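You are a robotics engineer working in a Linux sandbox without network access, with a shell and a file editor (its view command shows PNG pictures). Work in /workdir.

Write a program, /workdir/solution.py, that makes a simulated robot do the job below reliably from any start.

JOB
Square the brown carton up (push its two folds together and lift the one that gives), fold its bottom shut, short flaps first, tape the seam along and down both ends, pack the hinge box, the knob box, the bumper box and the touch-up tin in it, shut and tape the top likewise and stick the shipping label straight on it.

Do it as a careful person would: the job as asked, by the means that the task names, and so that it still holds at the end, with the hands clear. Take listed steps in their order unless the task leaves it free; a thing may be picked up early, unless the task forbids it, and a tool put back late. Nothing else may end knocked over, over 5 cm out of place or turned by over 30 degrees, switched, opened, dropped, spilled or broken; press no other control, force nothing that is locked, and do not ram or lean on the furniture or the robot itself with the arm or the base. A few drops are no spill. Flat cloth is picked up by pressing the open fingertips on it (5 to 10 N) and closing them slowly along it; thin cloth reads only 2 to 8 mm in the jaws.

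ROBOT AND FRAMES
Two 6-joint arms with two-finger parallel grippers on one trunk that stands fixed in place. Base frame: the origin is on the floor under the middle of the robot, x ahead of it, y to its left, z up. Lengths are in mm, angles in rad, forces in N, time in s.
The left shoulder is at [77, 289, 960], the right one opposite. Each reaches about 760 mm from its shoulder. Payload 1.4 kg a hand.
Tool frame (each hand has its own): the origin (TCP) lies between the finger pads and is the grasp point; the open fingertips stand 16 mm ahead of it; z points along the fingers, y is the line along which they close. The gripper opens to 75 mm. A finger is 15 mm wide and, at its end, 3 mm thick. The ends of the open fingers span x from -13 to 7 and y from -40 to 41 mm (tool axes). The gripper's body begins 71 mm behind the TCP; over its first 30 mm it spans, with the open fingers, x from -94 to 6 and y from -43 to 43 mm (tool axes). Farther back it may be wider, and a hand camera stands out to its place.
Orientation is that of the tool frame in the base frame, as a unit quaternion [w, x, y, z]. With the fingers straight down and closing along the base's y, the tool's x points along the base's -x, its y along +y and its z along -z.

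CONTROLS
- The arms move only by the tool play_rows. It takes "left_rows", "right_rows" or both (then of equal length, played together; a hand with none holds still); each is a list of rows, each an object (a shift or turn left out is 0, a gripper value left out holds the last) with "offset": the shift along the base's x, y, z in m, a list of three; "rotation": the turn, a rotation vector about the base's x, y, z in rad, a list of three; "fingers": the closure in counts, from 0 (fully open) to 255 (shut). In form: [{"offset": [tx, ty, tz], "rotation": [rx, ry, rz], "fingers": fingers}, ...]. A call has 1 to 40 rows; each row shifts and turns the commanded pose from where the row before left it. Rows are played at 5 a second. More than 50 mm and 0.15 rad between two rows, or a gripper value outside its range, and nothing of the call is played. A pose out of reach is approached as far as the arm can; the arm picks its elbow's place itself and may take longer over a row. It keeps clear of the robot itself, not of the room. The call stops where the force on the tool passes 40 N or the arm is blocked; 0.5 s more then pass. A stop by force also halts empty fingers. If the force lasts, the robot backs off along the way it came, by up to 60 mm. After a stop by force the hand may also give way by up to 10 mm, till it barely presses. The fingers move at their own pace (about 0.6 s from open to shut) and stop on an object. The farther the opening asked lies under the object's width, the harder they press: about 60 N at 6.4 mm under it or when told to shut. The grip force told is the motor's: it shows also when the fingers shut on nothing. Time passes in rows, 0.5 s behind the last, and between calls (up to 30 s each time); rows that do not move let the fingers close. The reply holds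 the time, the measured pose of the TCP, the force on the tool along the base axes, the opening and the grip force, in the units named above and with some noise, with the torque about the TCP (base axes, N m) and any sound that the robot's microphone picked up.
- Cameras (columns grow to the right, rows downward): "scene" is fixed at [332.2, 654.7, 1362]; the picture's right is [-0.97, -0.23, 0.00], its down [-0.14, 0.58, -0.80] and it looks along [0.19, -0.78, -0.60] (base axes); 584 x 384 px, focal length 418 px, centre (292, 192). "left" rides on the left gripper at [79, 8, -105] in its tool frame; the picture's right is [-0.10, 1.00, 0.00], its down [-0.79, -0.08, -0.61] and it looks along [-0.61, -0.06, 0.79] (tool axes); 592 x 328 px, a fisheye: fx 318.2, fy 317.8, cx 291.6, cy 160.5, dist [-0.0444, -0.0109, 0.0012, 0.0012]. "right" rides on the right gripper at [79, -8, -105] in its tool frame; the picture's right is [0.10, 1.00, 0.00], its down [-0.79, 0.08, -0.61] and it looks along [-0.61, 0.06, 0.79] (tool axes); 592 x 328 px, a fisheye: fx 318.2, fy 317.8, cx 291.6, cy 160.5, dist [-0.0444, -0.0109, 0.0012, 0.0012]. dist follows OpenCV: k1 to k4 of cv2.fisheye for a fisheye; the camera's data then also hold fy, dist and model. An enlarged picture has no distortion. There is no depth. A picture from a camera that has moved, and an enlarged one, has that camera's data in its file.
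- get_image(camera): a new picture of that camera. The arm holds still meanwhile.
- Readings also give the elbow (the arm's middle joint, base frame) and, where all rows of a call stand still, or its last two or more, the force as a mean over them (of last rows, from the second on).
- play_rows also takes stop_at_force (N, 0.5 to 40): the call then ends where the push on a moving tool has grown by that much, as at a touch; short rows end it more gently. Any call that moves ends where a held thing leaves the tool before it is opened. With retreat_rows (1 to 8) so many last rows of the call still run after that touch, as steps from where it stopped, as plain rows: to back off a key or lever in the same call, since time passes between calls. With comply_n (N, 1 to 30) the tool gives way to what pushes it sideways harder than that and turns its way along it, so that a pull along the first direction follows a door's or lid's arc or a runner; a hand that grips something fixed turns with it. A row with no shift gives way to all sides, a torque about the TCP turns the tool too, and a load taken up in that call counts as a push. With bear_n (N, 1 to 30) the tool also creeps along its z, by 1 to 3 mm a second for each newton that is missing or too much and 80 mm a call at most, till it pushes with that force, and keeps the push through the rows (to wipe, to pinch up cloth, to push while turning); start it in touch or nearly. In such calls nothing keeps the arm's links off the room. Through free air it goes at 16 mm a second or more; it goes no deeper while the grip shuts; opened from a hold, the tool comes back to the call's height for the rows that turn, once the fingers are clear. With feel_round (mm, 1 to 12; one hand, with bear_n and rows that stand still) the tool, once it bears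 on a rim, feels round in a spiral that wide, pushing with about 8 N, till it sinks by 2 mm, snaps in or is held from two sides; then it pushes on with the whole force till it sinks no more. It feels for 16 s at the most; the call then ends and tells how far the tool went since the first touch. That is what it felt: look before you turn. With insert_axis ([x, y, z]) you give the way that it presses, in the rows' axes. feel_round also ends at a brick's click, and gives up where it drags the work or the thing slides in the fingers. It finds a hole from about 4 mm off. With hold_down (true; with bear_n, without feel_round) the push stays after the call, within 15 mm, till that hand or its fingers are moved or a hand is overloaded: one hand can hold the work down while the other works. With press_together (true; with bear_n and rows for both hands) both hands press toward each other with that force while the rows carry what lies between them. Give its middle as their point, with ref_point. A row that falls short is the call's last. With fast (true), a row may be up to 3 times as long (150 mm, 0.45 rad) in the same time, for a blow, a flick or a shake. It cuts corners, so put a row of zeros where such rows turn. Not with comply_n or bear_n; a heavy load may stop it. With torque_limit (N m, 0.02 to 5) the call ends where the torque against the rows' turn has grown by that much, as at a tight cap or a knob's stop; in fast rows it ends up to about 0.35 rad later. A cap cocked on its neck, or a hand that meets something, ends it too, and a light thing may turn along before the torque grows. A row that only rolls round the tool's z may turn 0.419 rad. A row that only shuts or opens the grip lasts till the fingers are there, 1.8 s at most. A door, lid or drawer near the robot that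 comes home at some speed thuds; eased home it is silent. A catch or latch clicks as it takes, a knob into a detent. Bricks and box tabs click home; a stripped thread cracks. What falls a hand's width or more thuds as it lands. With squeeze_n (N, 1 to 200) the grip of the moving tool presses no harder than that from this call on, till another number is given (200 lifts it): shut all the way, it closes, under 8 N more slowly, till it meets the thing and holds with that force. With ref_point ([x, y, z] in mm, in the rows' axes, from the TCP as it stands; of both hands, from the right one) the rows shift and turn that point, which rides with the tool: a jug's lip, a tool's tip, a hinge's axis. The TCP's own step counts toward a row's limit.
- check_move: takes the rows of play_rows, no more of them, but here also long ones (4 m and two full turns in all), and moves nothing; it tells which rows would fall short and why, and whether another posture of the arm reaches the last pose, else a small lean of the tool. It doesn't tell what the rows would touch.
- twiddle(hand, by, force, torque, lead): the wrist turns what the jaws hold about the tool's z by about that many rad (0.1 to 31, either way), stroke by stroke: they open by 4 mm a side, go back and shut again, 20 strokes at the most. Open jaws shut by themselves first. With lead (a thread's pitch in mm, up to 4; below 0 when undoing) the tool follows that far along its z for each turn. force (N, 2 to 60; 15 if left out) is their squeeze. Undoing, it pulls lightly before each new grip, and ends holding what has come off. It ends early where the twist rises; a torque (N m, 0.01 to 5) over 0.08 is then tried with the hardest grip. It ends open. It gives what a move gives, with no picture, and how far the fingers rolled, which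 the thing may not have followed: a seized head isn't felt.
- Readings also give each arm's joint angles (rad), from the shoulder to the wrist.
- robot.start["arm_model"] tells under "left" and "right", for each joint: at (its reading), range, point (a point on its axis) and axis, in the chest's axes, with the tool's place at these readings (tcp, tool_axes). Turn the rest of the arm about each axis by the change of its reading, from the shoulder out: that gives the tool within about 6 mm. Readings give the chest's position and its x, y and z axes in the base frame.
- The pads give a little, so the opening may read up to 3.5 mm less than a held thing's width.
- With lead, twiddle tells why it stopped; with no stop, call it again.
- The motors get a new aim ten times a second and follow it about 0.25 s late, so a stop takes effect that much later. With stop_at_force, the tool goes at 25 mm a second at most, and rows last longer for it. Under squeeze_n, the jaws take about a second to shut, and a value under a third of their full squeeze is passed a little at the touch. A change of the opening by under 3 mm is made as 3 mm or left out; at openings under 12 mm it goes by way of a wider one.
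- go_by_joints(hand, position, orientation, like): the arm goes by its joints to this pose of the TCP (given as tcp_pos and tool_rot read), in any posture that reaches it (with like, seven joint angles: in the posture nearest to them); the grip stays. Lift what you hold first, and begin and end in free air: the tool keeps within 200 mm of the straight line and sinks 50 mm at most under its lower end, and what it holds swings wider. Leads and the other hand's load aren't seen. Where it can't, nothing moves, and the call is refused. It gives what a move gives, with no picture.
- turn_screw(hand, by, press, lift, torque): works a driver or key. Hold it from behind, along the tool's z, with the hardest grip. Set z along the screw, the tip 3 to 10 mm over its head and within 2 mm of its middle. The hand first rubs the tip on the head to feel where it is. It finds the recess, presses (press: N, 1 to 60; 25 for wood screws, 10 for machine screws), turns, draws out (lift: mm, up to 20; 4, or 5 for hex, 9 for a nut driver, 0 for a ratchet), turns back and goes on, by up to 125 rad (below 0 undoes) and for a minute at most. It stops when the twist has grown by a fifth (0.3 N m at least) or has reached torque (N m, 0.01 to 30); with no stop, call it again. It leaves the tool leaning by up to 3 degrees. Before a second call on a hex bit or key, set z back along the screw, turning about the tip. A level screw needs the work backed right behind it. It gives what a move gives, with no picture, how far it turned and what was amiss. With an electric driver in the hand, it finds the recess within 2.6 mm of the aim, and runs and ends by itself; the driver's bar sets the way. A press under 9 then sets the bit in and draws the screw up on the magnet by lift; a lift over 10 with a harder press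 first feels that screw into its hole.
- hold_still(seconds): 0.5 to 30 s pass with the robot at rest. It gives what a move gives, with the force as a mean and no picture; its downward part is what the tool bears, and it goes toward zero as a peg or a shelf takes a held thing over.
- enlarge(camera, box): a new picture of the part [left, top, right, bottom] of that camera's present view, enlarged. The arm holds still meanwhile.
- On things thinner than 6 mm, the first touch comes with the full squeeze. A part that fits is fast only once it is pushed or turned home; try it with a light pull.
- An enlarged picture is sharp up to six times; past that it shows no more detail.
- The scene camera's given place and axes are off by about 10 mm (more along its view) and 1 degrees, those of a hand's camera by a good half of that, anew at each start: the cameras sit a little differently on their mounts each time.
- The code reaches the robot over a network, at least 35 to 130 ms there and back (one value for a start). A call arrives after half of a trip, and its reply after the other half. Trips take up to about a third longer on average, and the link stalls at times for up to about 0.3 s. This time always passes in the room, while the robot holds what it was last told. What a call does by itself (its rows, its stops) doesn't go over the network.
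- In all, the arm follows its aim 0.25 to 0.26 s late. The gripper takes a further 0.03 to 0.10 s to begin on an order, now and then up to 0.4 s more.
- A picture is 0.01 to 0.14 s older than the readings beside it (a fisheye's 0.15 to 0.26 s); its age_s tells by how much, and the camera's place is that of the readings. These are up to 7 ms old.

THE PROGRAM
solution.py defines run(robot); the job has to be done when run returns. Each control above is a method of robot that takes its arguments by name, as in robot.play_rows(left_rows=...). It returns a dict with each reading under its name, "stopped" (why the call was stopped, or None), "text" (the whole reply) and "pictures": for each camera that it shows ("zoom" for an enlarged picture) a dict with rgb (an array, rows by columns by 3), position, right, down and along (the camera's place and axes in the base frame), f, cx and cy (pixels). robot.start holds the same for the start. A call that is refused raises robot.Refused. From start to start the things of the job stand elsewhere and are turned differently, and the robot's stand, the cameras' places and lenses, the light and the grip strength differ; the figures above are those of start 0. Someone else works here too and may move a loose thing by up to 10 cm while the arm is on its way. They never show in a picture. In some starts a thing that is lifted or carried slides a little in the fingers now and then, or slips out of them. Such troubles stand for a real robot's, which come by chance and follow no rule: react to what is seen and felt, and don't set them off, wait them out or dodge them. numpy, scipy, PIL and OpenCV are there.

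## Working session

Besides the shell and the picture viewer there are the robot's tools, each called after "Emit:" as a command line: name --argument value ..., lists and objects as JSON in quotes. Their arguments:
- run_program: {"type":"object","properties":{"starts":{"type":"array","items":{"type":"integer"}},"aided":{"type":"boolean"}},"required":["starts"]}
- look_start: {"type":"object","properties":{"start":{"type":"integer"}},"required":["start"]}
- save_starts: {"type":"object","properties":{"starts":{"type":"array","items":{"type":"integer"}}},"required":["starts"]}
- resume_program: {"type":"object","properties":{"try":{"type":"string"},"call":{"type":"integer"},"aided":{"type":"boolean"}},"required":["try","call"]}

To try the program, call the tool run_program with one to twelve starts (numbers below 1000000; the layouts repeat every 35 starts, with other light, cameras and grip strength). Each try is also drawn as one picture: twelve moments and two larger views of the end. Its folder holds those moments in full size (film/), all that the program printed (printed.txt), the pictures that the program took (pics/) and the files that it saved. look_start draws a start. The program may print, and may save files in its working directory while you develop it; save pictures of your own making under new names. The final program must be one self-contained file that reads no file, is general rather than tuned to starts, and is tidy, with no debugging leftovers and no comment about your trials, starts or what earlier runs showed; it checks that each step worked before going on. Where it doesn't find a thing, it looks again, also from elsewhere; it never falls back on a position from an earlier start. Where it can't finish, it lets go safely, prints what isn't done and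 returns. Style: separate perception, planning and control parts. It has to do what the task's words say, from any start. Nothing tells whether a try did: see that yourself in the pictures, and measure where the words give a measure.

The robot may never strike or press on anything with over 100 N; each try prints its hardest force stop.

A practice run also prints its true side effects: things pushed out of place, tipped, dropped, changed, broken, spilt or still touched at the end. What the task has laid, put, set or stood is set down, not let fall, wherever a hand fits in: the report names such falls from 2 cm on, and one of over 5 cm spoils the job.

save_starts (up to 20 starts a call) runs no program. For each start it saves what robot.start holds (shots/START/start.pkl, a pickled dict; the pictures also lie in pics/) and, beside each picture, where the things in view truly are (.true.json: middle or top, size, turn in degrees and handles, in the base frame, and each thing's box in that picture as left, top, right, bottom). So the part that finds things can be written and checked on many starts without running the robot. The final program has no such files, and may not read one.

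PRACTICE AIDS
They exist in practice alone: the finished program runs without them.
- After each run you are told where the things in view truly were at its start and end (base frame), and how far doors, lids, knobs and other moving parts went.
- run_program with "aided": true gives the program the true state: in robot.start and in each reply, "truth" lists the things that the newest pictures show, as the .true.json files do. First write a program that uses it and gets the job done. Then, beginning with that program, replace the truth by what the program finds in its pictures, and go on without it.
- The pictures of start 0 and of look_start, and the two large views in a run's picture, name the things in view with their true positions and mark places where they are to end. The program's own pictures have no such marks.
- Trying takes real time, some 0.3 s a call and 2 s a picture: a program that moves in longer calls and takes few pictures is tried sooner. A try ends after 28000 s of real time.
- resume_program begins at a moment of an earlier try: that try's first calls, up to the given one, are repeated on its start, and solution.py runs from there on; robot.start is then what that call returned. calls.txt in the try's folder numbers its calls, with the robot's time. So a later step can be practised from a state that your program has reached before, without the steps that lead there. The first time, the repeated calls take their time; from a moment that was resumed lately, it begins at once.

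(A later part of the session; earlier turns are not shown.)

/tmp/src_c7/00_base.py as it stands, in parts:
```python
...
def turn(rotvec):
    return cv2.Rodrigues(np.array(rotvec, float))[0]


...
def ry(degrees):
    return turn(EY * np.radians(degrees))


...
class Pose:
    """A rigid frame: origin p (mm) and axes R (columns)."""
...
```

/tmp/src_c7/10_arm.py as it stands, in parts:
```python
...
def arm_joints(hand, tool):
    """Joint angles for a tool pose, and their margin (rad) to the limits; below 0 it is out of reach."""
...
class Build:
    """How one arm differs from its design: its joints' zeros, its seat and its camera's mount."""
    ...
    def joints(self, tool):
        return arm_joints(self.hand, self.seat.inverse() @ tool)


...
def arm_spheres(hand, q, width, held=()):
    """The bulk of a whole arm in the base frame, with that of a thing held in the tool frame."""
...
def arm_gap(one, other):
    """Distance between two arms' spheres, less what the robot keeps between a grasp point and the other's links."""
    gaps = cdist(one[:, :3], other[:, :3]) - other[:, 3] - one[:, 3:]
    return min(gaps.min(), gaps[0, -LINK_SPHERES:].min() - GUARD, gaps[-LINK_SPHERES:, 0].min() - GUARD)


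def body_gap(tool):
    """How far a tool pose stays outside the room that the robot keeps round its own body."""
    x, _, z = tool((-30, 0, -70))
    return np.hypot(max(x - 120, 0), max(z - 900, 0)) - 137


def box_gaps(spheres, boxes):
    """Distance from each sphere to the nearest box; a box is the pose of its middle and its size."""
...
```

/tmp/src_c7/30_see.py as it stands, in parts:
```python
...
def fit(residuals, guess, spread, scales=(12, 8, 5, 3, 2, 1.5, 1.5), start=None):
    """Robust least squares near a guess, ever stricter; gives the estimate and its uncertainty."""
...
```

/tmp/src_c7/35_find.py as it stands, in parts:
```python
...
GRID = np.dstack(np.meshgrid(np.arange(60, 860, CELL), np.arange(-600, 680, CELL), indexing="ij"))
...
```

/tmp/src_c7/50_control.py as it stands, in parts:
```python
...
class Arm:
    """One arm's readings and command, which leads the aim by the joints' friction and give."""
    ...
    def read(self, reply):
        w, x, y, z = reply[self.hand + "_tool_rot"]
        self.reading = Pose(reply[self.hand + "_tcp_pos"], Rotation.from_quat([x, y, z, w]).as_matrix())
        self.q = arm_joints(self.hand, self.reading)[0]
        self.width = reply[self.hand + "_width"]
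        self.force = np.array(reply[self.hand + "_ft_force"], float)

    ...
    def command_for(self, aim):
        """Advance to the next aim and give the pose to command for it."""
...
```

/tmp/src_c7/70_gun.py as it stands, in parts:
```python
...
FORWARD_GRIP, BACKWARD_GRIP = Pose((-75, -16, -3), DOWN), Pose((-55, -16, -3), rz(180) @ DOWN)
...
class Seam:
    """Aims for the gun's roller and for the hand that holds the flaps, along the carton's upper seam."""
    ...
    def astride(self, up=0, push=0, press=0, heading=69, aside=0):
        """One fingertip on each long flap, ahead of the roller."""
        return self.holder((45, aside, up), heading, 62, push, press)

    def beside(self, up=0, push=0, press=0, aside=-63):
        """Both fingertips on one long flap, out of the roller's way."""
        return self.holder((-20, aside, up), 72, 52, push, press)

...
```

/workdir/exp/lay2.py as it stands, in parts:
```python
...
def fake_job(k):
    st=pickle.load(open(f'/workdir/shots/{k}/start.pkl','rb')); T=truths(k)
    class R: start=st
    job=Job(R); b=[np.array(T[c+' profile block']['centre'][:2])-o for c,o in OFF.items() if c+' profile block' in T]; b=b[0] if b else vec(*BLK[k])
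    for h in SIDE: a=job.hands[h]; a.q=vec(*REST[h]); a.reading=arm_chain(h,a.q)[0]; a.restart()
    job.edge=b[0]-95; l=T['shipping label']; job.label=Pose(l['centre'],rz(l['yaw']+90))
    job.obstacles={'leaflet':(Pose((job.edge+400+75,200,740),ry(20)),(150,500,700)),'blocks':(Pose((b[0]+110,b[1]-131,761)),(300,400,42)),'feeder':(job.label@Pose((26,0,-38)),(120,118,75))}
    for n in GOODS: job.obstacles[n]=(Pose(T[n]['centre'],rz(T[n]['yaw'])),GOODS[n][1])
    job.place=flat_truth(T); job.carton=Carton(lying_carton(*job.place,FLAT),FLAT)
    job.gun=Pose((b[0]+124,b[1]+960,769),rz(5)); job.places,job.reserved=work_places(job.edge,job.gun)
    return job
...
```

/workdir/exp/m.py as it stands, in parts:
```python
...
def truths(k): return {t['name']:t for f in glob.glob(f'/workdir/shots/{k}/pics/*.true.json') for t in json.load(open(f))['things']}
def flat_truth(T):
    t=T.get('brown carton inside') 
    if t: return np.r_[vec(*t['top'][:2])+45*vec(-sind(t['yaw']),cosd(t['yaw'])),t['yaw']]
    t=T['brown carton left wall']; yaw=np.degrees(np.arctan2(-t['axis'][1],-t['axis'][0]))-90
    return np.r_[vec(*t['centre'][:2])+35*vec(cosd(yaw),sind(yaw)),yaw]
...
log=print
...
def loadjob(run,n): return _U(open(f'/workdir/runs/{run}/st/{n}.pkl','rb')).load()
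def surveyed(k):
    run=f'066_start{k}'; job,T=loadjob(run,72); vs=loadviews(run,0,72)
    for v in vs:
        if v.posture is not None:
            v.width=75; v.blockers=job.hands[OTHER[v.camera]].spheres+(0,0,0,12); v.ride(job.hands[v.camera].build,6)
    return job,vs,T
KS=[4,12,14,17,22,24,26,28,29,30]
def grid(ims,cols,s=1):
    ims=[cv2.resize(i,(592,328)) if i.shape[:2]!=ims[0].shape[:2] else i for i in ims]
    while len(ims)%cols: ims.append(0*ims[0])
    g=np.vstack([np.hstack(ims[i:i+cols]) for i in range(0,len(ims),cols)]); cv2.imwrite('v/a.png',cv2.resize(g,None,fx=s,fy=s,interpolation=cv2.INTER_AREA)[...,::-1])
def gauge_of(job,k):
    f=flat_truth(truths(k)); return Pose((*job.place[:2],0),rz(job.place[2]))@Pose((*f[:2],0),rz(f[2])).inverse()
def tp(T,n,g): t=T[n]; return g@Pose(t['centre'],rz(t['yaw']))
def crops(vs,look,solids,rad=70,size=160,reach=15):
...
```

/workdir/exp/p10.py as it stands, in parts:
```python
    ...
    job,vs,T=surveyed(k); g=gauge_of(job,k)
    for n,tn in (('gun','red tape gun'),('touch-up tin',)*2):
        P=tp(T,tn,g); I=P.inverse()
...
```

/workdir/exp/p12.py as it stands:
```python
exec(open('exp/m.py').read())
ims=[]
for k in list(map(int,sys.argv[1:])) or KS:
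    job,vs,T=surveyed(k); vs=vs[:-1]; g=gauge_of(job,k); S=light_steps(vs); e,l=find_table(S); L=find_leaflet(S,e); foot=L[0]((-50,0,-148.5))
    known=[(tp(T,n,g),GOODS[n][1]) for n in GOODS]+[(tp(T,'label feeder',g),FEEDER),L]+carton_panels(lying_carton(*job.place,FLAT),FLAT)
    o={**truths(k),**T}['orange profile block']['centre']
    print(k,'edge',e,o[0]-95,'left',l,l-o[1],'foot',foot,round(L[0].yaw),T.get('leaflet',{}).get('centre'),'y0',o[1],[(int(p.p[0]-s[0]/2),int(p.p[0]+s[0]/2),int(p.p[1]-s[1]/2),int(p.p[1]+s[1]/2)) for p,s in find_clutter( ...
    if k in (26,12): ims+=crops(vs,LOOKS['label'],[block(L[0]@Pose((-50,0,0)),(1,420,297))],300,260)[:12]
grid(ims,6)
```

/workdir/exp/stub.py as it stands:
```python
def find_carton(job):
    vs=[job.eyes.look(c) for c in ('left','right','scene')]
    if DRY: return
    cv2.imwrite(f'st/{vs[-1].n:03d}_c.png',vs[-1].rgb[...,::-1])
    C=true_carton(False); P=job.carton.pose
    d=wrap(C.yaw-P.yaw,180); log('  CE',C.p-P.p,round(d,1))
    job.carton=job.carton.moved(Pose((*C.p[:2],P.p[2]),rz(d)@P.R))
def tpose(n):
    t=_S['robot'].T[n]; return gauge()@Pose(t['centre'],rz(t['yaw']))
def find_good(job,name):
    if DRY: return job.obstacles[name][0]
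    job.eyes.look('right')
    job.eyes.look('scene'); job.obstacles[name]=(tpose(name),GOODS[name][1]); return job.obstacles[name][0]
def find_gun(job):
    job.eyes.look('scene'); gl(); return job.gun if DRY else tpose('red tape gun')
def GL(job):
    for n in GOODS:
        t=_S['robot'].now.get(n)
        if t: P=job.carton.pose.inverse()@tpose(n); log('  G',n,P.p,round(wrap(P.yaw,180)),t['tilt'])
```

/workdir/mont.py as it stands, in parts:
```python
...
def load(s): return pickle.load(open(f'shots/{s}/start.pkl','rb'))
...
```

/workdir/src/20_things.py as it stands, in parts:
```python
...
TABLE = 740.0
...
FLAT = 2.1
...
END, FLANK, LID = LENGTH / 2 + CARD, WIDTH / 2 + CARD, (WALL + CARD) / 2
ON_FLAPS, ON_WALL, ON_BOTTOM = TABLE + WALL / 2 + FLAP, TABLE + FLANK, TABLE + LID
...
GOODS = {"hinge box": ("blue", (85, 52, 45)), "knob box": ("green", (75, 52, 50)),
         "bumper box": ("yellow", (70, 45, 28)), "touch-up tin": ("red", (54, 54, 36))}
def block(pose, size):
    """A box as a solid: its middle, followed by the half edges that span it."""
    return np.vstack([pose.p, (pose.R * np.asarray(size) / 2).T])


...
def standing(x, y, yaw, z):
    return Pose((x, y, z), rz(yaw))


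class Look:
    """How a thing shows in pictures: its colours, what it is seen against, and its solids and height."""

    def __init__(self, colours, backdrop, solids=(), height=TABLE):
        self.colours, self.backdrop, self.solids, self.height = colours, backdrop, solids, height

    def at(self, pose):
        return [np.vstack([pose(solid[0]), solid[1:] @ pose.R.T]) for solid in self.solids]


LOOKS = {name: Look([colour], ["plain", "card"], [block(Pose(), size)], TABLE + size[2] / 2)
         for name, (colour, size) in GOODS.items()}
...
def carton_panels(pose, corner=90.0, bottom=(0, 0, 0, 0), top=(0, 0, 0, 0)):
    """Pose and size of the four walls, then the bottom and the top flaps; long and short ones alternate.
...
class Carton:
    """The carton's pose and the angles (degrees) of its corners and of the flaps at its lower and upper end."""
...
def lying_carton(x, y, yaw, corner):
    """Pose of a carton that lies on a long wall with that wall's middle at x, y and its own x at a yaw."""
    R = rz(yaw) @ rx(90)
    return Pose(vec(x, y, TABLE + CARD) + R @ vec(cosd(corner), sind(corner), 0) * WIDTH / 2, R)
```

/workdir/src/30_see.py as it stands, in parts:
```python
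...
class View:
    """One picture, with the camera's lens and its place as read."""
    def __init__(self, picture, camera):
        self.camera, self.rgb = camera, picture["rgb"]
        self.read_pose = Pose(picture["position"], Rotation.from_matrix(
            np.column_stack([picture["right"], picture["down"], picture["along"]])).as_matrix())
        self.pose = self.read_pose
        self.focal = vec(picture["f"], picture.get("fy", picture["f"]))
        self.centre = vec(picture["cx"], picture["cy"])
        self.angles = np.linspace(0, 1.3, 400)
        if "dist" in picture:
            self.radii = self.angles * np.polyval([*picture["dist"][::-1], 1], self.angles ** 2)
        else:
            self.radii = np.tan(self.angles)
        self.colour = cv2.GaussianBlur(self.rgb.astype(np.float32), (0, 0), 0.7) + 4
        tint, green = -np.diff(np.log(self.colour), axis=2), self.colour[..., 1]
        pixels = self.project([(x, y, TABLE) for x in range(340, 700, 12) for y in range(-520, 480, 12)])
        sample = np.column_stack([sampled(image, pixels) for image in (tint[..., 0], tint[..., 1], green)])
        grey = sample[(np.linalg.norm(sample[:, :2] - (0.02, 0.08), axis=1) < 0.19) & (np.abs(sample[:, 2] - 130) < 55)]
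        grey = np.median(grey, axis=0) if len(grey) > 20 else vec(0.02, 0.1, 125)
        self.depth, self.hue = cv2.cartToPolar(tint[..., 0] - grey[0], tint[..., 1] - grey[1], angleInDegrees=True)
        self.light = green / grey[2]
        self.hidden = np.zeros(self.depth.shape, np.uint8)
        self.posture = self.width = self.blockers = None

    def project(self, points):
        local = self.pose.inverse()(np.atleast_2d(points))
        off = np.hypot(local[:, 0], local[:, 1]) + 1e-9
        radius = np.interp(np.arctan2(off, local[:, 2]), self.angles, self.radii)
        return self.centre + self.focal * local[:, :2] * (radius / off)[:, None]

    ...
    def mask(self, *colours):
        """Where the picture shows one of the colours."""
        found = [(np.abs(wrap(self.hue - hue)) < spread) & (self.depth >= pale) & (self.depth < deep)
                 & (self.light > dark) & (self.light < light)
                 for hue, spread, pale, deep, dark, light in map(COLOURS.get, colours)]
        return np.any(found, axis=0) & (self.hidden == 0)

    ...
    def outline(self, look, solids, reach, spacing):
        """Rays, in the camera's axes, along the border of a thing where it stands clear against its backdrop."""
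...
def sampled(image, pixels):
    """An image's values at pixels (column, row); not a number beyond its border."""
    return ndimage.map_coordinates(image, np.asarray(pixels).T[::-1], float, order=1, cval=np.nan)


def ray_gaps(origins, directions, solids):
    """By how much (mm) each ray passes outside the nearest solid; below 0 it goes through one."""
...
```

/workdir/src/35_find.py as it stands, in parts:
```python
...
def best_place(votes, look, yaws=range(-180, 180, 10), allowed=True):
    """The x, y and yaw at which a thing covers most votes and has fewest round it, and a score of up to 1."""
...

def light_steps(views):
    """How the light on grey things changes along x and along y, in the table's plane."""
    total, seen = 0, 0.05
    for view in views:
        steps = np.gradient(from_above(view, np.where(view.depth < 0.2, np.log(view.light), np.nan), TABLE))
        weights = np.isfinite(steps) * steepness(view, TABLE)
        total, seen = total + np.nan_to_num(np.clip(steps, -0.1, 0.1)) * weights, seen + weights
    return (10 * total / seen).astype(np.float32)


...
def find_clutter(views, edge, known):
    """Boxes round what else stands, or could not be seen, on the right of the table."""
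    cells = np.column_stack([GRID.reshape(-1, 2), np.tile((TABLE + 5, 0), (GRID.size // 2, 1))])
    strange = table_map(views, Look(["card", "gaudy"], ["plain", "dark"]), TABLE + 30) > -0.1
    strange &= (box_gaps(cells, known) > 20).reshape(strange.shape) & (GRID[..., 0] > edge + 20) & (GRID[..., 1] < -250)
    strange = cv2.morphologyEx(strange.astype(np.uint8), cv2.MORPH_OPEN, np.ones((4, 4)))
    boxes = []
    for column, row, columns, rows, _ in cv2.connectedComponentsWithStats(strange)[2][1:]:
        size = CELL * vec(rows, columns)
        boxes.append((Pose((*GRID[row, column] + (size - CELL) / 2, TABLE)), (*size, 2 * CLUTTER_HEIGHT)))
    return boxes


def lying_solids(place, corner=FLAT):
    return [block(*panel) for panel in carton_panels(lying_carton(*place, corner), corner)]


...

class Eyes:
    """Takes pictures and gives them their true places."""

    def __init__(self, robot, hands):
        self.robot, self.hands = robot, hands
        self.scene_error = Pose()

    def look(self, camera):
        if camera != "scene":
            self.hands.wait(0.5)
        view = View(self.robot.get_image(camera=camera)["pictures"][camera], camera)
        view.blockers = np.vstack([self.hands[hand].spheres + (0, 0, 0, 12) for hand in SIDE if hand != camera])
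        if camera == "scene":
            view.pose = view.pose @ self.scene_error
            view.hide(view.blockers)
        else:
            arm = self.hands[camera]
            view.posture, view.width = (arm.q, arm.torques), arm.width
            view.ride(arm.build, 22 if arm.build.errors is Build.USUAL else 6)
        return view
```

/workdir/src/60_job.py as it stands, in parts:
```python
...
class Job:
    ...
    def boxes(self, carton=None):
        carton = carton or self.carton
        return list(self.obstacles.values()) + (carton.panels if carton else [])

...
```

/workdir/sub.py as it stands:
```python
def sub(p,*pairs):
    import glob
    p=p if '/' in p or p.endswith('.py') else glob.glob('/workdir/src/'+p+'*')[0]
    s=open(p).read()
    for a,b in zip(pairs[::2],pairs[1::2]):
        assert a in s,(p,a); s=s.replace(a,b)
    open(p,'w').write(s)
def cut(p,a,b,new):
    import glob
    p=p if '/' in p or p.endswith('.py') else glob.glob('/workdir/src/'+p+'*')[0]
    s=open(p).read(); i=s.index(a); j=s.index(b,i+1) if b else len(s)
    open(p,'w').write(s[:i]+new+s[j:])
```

View /workdir/v/a.png

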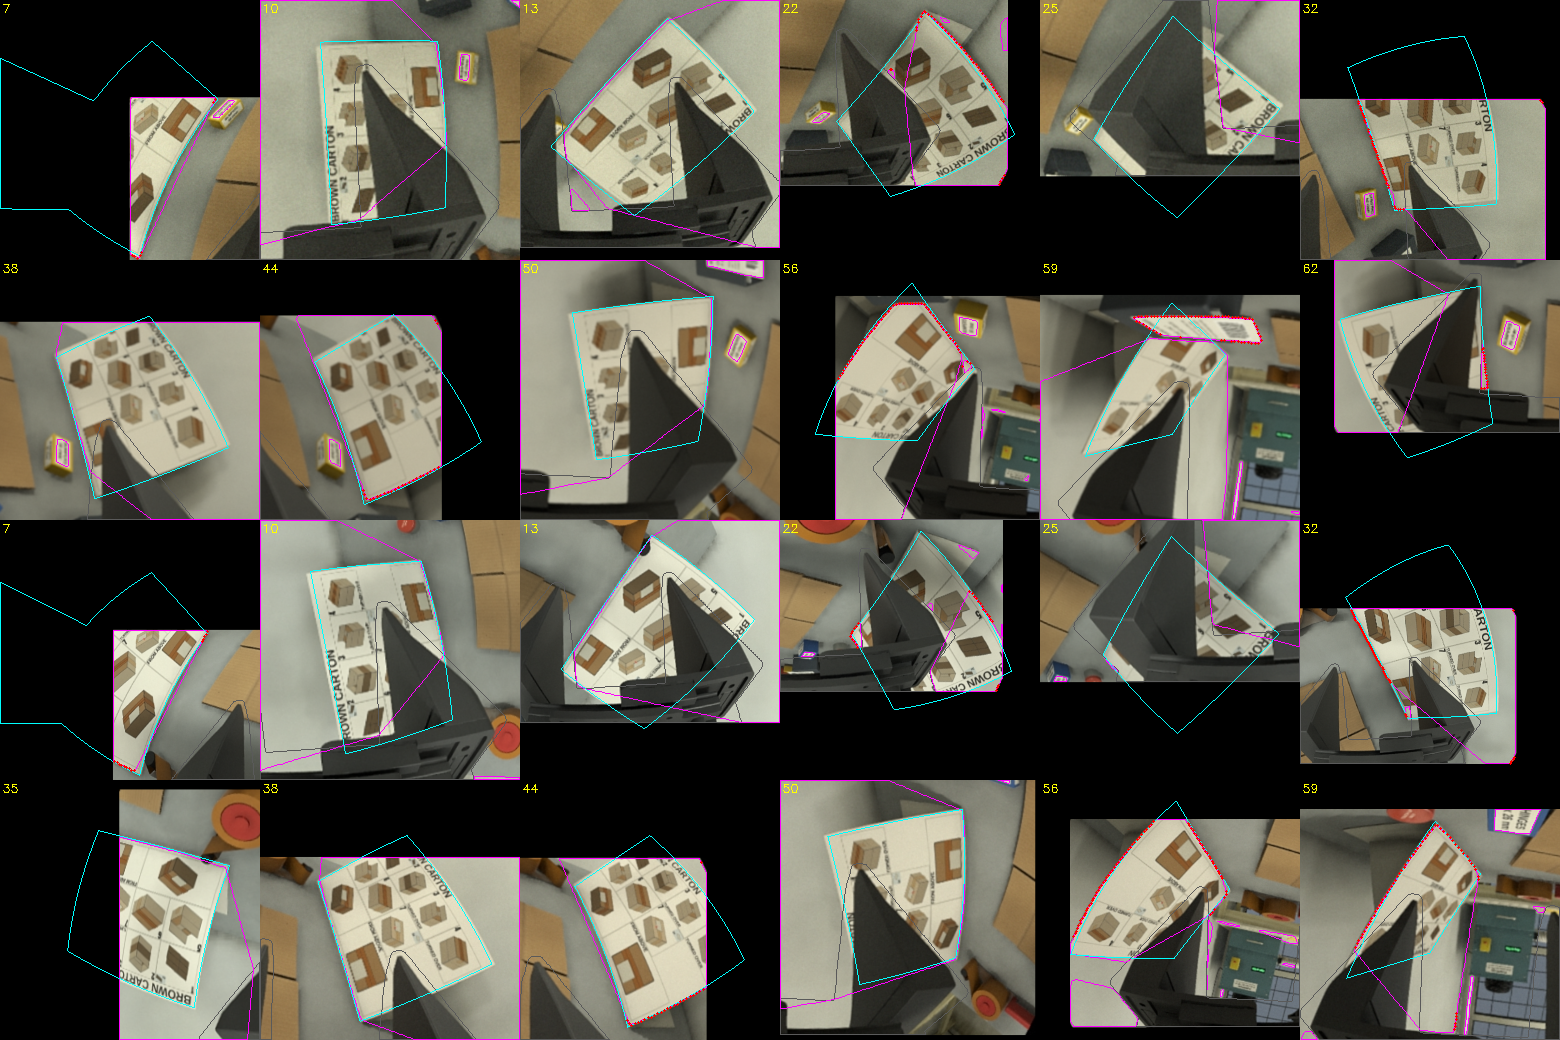

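```bash
cd /workdir && python3 - <<'E'
from sub import *
sub('35','''    cells = np.column_stack([GRID.reshape(-1, 2), np.tile((TABLE + 5, 0), (GRID.size // 2, 1))])
''','','(box_gaps(cells, known) > 20).reshape(strange.shape) &','clear_of(known) &',
'def light_steps(views):','''def clear_of(boxes):
    """The places of the grid that lie clear of some boxes."""
    cells = np.column_stack([GRID.reshape(-1, 2), np.tile((TABLE + 5, 0), (GRID.size // 2, 1))])
    return (box_gaps(cells, boxes) > 24).reshape(GRID.shape[:2])


def light_steps(views):''')
E
sed -i 's/S=light_steps(vs);/S=light_steps(vs)*clear_of(carton_panels(lying_carton(*job.place,FLAT),FLAT));/; s/if k in (26,12)/if 0/; s/^grid.*//' exp/p12.py; python3 exp/p12.py 14 30 29 | cut -c1-100
cat > exp/p13.py <<'E'
exec(open('exp/m.py').read())
out={}; ims=[]
for k in range(35):
    st=pickle.load(open(f'shots/{k}/start.pkl','rb')); v=View(st['pictures']['scene'],'scene'); f=flat_truth(truths(k))
    S=light_steps([v])*clear_of(carton_panels(lying_carton(*f,FLAT),FLAT))
    best=[]
    al=(GRID[...,0]>560)&(np.abs(GRID[...,1]-150)<250); foot=Look([],[],[block(Pose(),(12,420,1))])
    for i in range(4):
        p,s=best_place(S[0],foot,range(-20,21,2),al); al=al&(np.abs(GRID[...,0]-p[0])>25)
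        P=standing(*p,TABLE)@Pose(R=ry(27)); px=v.project(P([(0,y,z) for y in range(-200,201,10) for z in range(10,290,10)]))
        best.append((np.nanmean(sampled(v.mask('card').astype(float),px))*3+np.nanmean(sampled(v.mask('white').astype(float),px))+s,*p))
    p=max(best)[1:]; out[k]=p; P=standing(*p,TABLE)@Pose(R=ry(27)); im=v.rgb.copy(); px=v.project(P([(0,-210,0),(0,210,0),(0,210,297),(0,-210,297)])).astype(np.int32)
    cv2.polylines(im,[px],True,(255,0,0),1); c=px.mean(0).astype(int); im=cv2.getRectSubPix(im,(170,150),tuple(map(float,c))); cv2.putText(im,f'{k}:{p[0]:.0f},{p[1]:.0f},{p[2]:.0f}',(2,12),0,0.45,(0,0,255)); ims.append(im)
grid(ims,9); pickle.dump(out,open('exp/leaf.pkl','wb'))
E
python3 exp/p13.py
```

```text
14 edge 318.0 325.0 left 464.0 1072.0 foot [810.  12. 740.] 0 None y0 -608.0 [(348, 716, -722, -582)
30 edge 182.0 175.0 left 476.0 1084.0 foot [662.  -8. 740.] 0 [755.0, -15.0, 873.0] y0 -608.0 [(228,
29 edge 174.0 175.0 left 468.0 1076.0 foot [642. -16. 740.] 0 [744.0, -10.0, 873.0] y0 -608.0 [(212,
```

View /workdir/v/a.png

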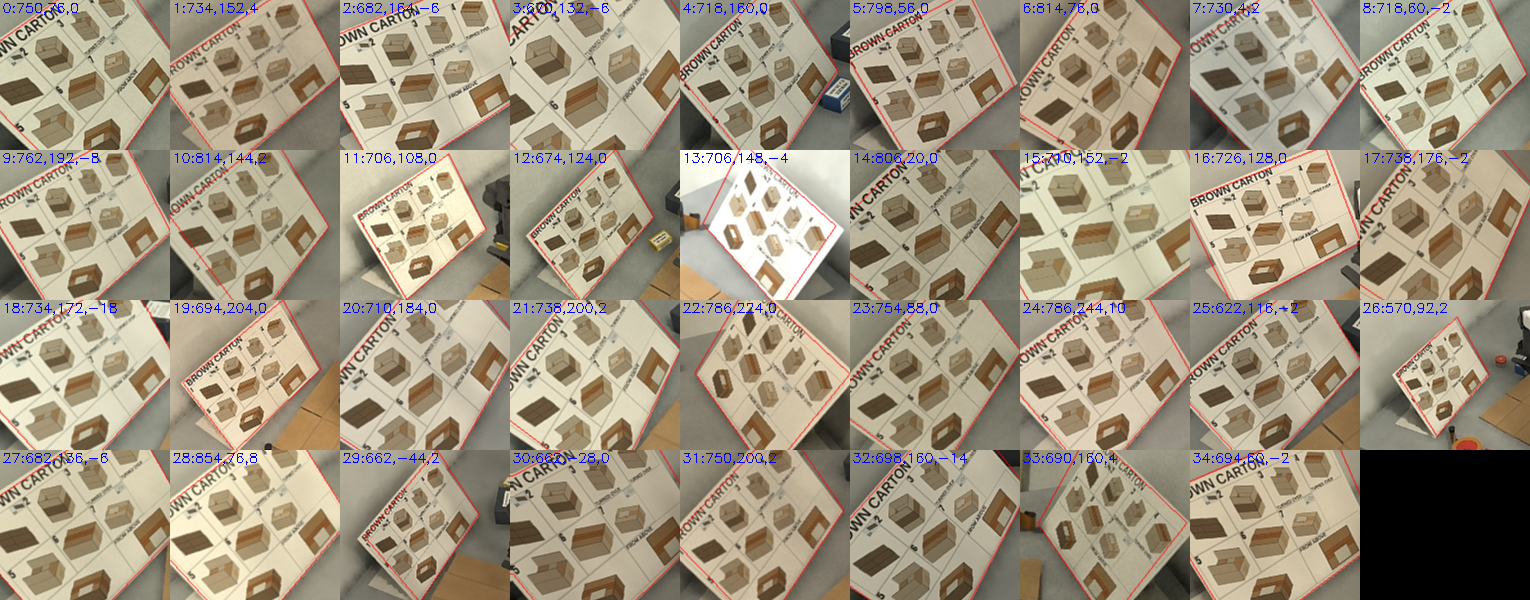

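```bash
cd /workdir && sed -i 's/np.abs(sample\[:, 2\] - 130) < 55/np.abs(sample[:, 2] - 150) < 75/' src/30_see.py && cat exp/c16.py exp/lay2.py; cat exp/e38.py
```

```text
exec(open('exp/m.py').read())
job,T=loadjob('063_start8',601); H=job.hands
for a in H.arms.values(): a.build=Build(a.hand); a.trim*=0
Arm.joints_for=lambda s,p: s.build.joints(p)[0]
def test(x,y,az,z,s,hd,lean):
    job.carton=Carton(standing(x,y,az,z)); S=Seam(job,BACKWARD_GRIP); W=END+12; r=S.roller
    A=lambda p,f:S.holder((s,0,0),hd,lean,p,f); Bs=lambda p:S.beside(push=p,press=14)
    st=[(r(-W-35,-48,92),A(0,14)),(r(-W,-48,90,7),A(-5,12)),(r(-W,-25,90,7),A(-5,12)),(r(-W,-3,90,1),A(0,14)),(r(-W,12,90,1),A(0,14)),(r(-116,14,90),A(0,14)),(r(-55,12,88,0,8),A(0,14)),(r(-55,12,88,0,8),Bs(0)),(r(30,12,62,0,8),Bs(0)),(r(113,12,42,0,7),Bs(0)),(r(W+3,-50,42,-7),Bs(6)),(r(W+3,-78,42,-2),Bs(0)),(r(W+9,-78,62,-5),Bs(3))]
    g=[];m=[];b=[]
    for l,h in st:
        cl,cr=H.left.command_for(l),H.right.command_for(h)
        sp=lambda h,p,w:arm_spheres(h,arm_joints(h,p)[0],w,H[h].held)
        g.append(min(arm_gap(arm_spheres('left',arm_joints('left',cl)[0],22),sp('right',p,75)) for p in (cr,h.pose))); g[-1]=min(g[-1],arm_gap(sp('left',l.pose,22),sp('right',h.pose,75))+20)
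        m.append((H.left.build.joints(l.pose)[1],H.right.build.joints(h.pose)[1])); b.append(body_gap(l.pose))
    m=np.array(m); return min(g[:7]),min(g[7:]),100*m[:7,0].min(),100*m[7:,0].min(),100*m[:7,1].min(),100*m[7:,1].min(),min(b)
np.set_printoptions(precision=0)
if __name__=='__main__':
  for x,y in ((417,25),(417,-15),(465,25),(465,-15)):
    for az in (17,23,29,35):
      best=[]
      for s,hd,lean in itertools.product((40,70),(52,62,72),(56,66)):
        v=np.min([test(x,y,az,z,s,hd,lean) for z in (ON_BOTTOM,ON_FLAPS)],0); best.append((min(v[0],v[4]*3),s,hd,lean,v))
      b=max(best,key=lambda b:b[0]); print(x,y,az,best[2][4],b[1:4],b[4])
exec(open('/workdir/exp/m.py').read())
import time
OFF={'orange':(0,0),'green':(50,58),'red':(110,0),'yellow':(170,58)}
BLK={2:(320,-508),8:(320,-558),12:(270,-508),15:(320,-558),20:(320,-508),26:(270,-608),29:(270,-608),34:(320,-558)}
def fake_job(k):
    st=pickle.load(open(f'/workdir/shots/{k}/start.pkl','rb')); T=truths(k)
    class R: start=st
    job=Job(R); b=[np.array(T[c+' profile block']['centre'][:2])-o for c,o in OFF.items() if c+' profile block' in T]; b=b[0] if b else vec(*BLK[k])
    for h in SIDE: a=job.hands[h]; a.q=vec(*REST[h]); a.reading=arm_chain(h,a.q)[0]; a.restart()
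    job.edge=b[0]-95; l=T['shipping label']; job.label=Pose(l['centre'],rz(l['yaw']+90))
    job.obstacles={'leaflet':(Pose((job.edge+400+75,200,740),ry(20)),(150,500,700)),'blocks':(Pose((b[0]+110,b[1]-131,761)),(300,400,42)),'feeder':(job.label@Pose((26,0,-38)),(120,118,75))}
    for n in GOODS: job.obstacles[n]=(Pose(T[n]['centre'],rz(T[n]['yaw'])),GOODS[n][1])
    job.place=flat_truth(T); job.carton=Carton(lying_carton(*job.place,FLAT),FLAT)
    job.gun=Pose((b[0]+124,b[1]+960,769),rz(5)); job.places,job.reserved=work_places(job.edge,job.gun)
    return job
def draw(job,f,trail=()):
    im=np.full((380,560,3),255,np.uint8); px=lambda p:(int((480-p[1])/2),int((880-p[0])/2))
    def rect(b,col,t=1): cv2.polylines(im,[cv2.convexHull(np.array([px(p) for p in b[0](np.array(list(itertools.product((-.5,.5),repeat=3)))*b[1])]))],True,col,t)
    for b in job.reserved: rect(b,(200,200,255))
    for b in job.carton.panels: rect(b,(60,130,180))
    cols=dict(zip(GOODS,((255,0,0),(0,160,0),(0,200,220),(0,0,255))))
    for n,b in job.obstacles.items(): rect(b,cols.get(n,(90,90,90)),2)
    for n,b in trail: rect(b,cols[n])
    cv2.line(im,px((job.edge,480)),px((job.edge,-700)),(0,0,0)); cv2.circle(im,px((60,-300)),270,(150,150,150)); cv2.imwrite(f,im)
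exec(open('/workdir/exp/stub.py').read())
def main(robot,job,H):
    tape_seam(job); job.rest('left'); zoomat(job.carton.pose.p,150); save('taped')
    for h,s,o in (('right',-124,(-150,-150,200)),('left',124,(200,100,230))):
        H[h].prepare((0,0,TIP),75); job.travel(h,vantage(H[h],job.carton.pose((s,0,20)),job.carton.pose.R@vec(*o),H[OTHER[h]].spheres,job.boxes())); H.wait(0.5); snap(h); job.rest(h)
```

```bash
cd /workdir && cat > exp/c17.py <<'E'
exec(open('exp/m.py').read())
job,T=loadjob('063_start8',601); H=job.hands
for a in H.arms.values(): a.build=Build(a.hand); a.trim*=0
Arm.joints_for=lambda s,p: s.build.joints(p)[0]
def test(x,y,az,z,slope=42):
    job.carton=Carton(standing(x,y,az,z)); S=Seam(job,BACKWARD_GRIP); W=END+12; r=S.roller
    A=lambda p,f:S.astride(push=p,press=f); Bs=lambda p:S.beside(push=p,press=14)
    st=[(r(-W-35,-43,92),A(0,13.5)),(r(-W,-43,90,7),A(-3.5,11.5)),(r(-W,-25,90,7),A(-3.5,11.5)),(r(-W,-3,90,1),A(0,13.5)),(r(-W,12,90,1),A(0,13.5)),(r(-116,14,90),A(0,13.5)),(r(-55,12,88,0,8),A(0,13.5)),(r(-55,12,88,0,8),Bs(0)),(r(30,12,62,0,8),Bs(0)),(r(113,12,slope,0,7),Bs(0)),(r(W+3,-45,slope,-7),Bs(6)),(r(W+3,-72,slope,-2),Bs(0)),(r(W+9,-72,62,-5),Bs(3)),(r(W+45,-61,62),Bs(0))]
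    g=[];m=[];b=[];need=[]
    for l,h in st:
        cl,cr=H.left.command_for(l),H.right.command_for(h)
        sp=lambda h,p,w:arm_spheres(h,arm_joints(h,p)[0],w,H[h].held)
        g.append(min(arm_gap(arm_spheres('left',arm_joints('left',cl)[0],22),sp('right',p,75)) for p in (cr,h.pose))); g[-1]=min(g[-1],arm_gap(sp('left',l.pose,22),sp('right',h.pose,75))+20)
        m.append((H.left.build.joints(l.pose)[1],H.right.build.joints(h.pose)[1])); b.append(body_gap(l.pose))
        s=sp('left',l.pose,22); n=s[:,0]-(s[:,2]-740)*0.51+s[:,3]/0.891; over=(s[:,2]-1005-0.454*s[:,3])
        n=np.where(over>0,s[:,0]-135+np.sqrt(np.maximum(s[:,3]**2-(s[:,2]-1005)**2,0))-1e3*(s[:,2]-1005>s[:,3]+15),n); need.append((n.max(),s[n.argmax(),1]))
    m=np.array(m); test.need=np.array(need); return min(g[:7]),min(g[7:]),100*m[:7,0].min(),100*m[7:,0].min(),100*m[:7,1].min(),100*m[7:,1].min(),min(b),-max(need)[0]
np.set_printoptions(precision=0)
if __name__=='__main__':
  test(417,45,25,ON_BOTTOM); print(test.need.T)
  for x in (350,380,417):
   for y in (-40,45,100):
    for az in (25,35,45):
        print(x,y,az,np.min([test(x,y,az,z) for z in (ON_BOTTOM,ON_FLAPS)],0))
E
python3 exp/c17.py
```

```text
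[[253. 285. 276. 264. 257. 274. 330. 330. 407. 519. 593. 608. 554. 581.]
 [-42. -27. -27. -27. -27. -19.   7.   7.  43. 156. 184. 184.  92. 107.]]
350 -40 25 [  35.   36.   45.   54.   54.   63.  -10. -541.]
350 -40 35 [   2.   36.   52.   43.   47.   36.   -9. -512.]
350 -40 45 [ -49.   36.   56.   28.   38.    9.   -6. -482.]
350 45 25 [  47.   36.   17.   37.   65.   70.  -10. -541.]
350 45 35 [  30.   36.   28.   39.   54.   62.   -9. -512.]
350 45 45 [   4.   36.   43.   30.   47.   29.   -6. -482.]
350 100 25 [  47.   36.    4.   25.   72.   76.  -10. -541.]
350 100 35 [  38.   36.   12.   29.   59.   67.   -9. -512.]
350 100 45 [  14.   36.   24.   32.   35.   39.   -6. -482.]
380 -40 25 [  31.   36.   48.   49.   52.   59.   -4. -571.]
380 -40 35 [  -4.   36.   52.   51.   46.   29.   -2. -542.]
380 -40 45 [ -60.   36.   57.   36.   24.   -1.    4. -512.]
380 45 25 [  43.   36.   21.   37.   63.   69.   -4. -571.]
380 45 35 [  23.   36.   32.   45.   52.   53.   -2. -542.]
380 45 45 [ -16.   36.   45.   38.   29.   17.    4. -512.]
380 100 25 [  47.   36.    6.   26.   64.   74.   -4. -571.]
380 100 35 [  33.   36.   15.   35.   43.   52.   -2. -542.]
380 100 45 [   6.   36.   27.   37.   17.   22.    4. -512.]
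417 -40 25 [  21.   36.   49.   26.   51.   50.   11. -608.]
417 -40 35 [ -20.   36.   53.   59.   42.   17.   15. -579.]
417 -40 45 [ -58.   36.   58.   46.    3.  -18.   24. -549.]
417 45 25 [  33.   36.   25.   28.   58.   67.   11. -608.]
417 45 35 [  14.   36.   37.   48.   33.   38.   15. -579.]
417 45 45 [ -29.   36.   50.   47.    6.   -5.   24. -549.]
417 100 25 [  47.   36.   10.   25.   44.   58.   11. -608.]
417 100 35 [  30.   36.   21.   38.   21.   30.   15. -579.]
417 100 45 [  -5.   36.   32.   45.   -5.  -10.   24. -549.]
```

```bash
cd /workdir && python3 - <<'E'
from sub import *
sub('35','class Eyes:','''def calibrate_scene(view, things):
    """The error of the fixed camera's place, from the looks and solids of things that have been found."""
    rays = [view.outline(look, solids, 35, 3) for look, solids in things]

    def residuals(x):
        pose = view.read_pose @ Pose(x[:3], turn(x[3:]))
        return np.concatenate([ray_gaps(pose.p, ray @ pose.R.T, solids) for ray, (_, solids) in zip(rays, things)])

    x, _ = fit(residuals, np.zeros(6), (10, 10, 20, 0.02, 0.02, 0.02), np.geomspace(60, 2, 10))
    log("  SCENE", x[:3], np.degrees(x[3:]), list(map(len, rays)), np.percentile(np.abs(np.r_[residuals(x), 0]), (50, 80)))
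    return Pose(x[:3], turn(x[3:]))


class Eyes:''')
E
cat > exp/p14.py <<'E'
exec(open('exp/m.py').read())
ims=[]
for k in KS:
    job,vs,T=surveyed(k); g=gauge_of(job,k); T0=truths(k)
    print(k,[(n,np.subtract(T[n]['centre'],T0[n]['centre'])) for n in T if n in T0 and 'centre' in T[n] and np.abs(np.subtract(T[n]['centre'],T0[n]['centre'])).max()>1])
    th=[(LOOKS['carton'],lying_solids(job.place))]+[(LOOKS[n],LOOKS[n].at(tp(T,tn,g))) for n,tn in [(n,n) for n in GOODS]+[('gun','red tape gun'),('label','shipping label')]]
    v=vs[-1]; v.pose=v.read_pose@calibrate_scene(v,th); ims+=crops([v],LOOKS['carton'],sum([s for _,s in th],[]),450,320)
grid(ims,5)
E
python3 exp/p14.py
```

```text
4 []
  SCENE [-3.99 -4.47  1.13] [ 0.04  0.15 -0.34] [127, 16, 7, 20, 14, 59, 31] [0.54 1.33]
12 []
  SCENE [-2.39 -2.65 -2.14] [0.3  0.33 0.92] [60, 13, 10, 15, 13, 19, 26] [0.98 4.57]
14 []
  SCENE [ 13.64 -12.07  14.08] [-0.04 -0.49  0.39] [182, 13, 36, 21, 20, 13, 38] [0.39 1.53]
17 []
  SCENE [-6.62 -5.19  0.97] [-0.32 -0.76  0.09] [171, 11, 18, 21, 12, 0, 37] [0.53 1.91]
22 []
  SCENE [-1.66  0.88  5.4 ] [0.46 1.3  1.55] [74, 0, 0, 24, 20, 31, 59] [ 1.4  13.86]
24 []
  SCENE [ 3.4   6.94 -0.16] [-0.62 -0.34  0.9 ] [114, 16, 20, 20, 16, 43, 28] [0.54 1.85]
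26 []
  SCENE [-0.26  0.82 -4.81] [ 0.38 -0.23  0.03] [8, 0, 0, 0, 0, 29, 17] [1.12 4.22]
28 []
  SCENE [ -0.07 -12.18 -12.13] [-0.76  0.13 -0.46] [189, 9, 20, 18, 17, 63, 34] [0.42 1.37]
29 []
  SCENE [ 0.04 -1.34  3.93] [-0.69  0.34  0.24] [77, 11, 16, 14, 13, 17, 23] [0.78 3.36]
30 []
  SCENE [0. 0. 0.] [0. 0. 0.] [0, 0, 0, 0, 0, 0, 0] [0. 0.]
```

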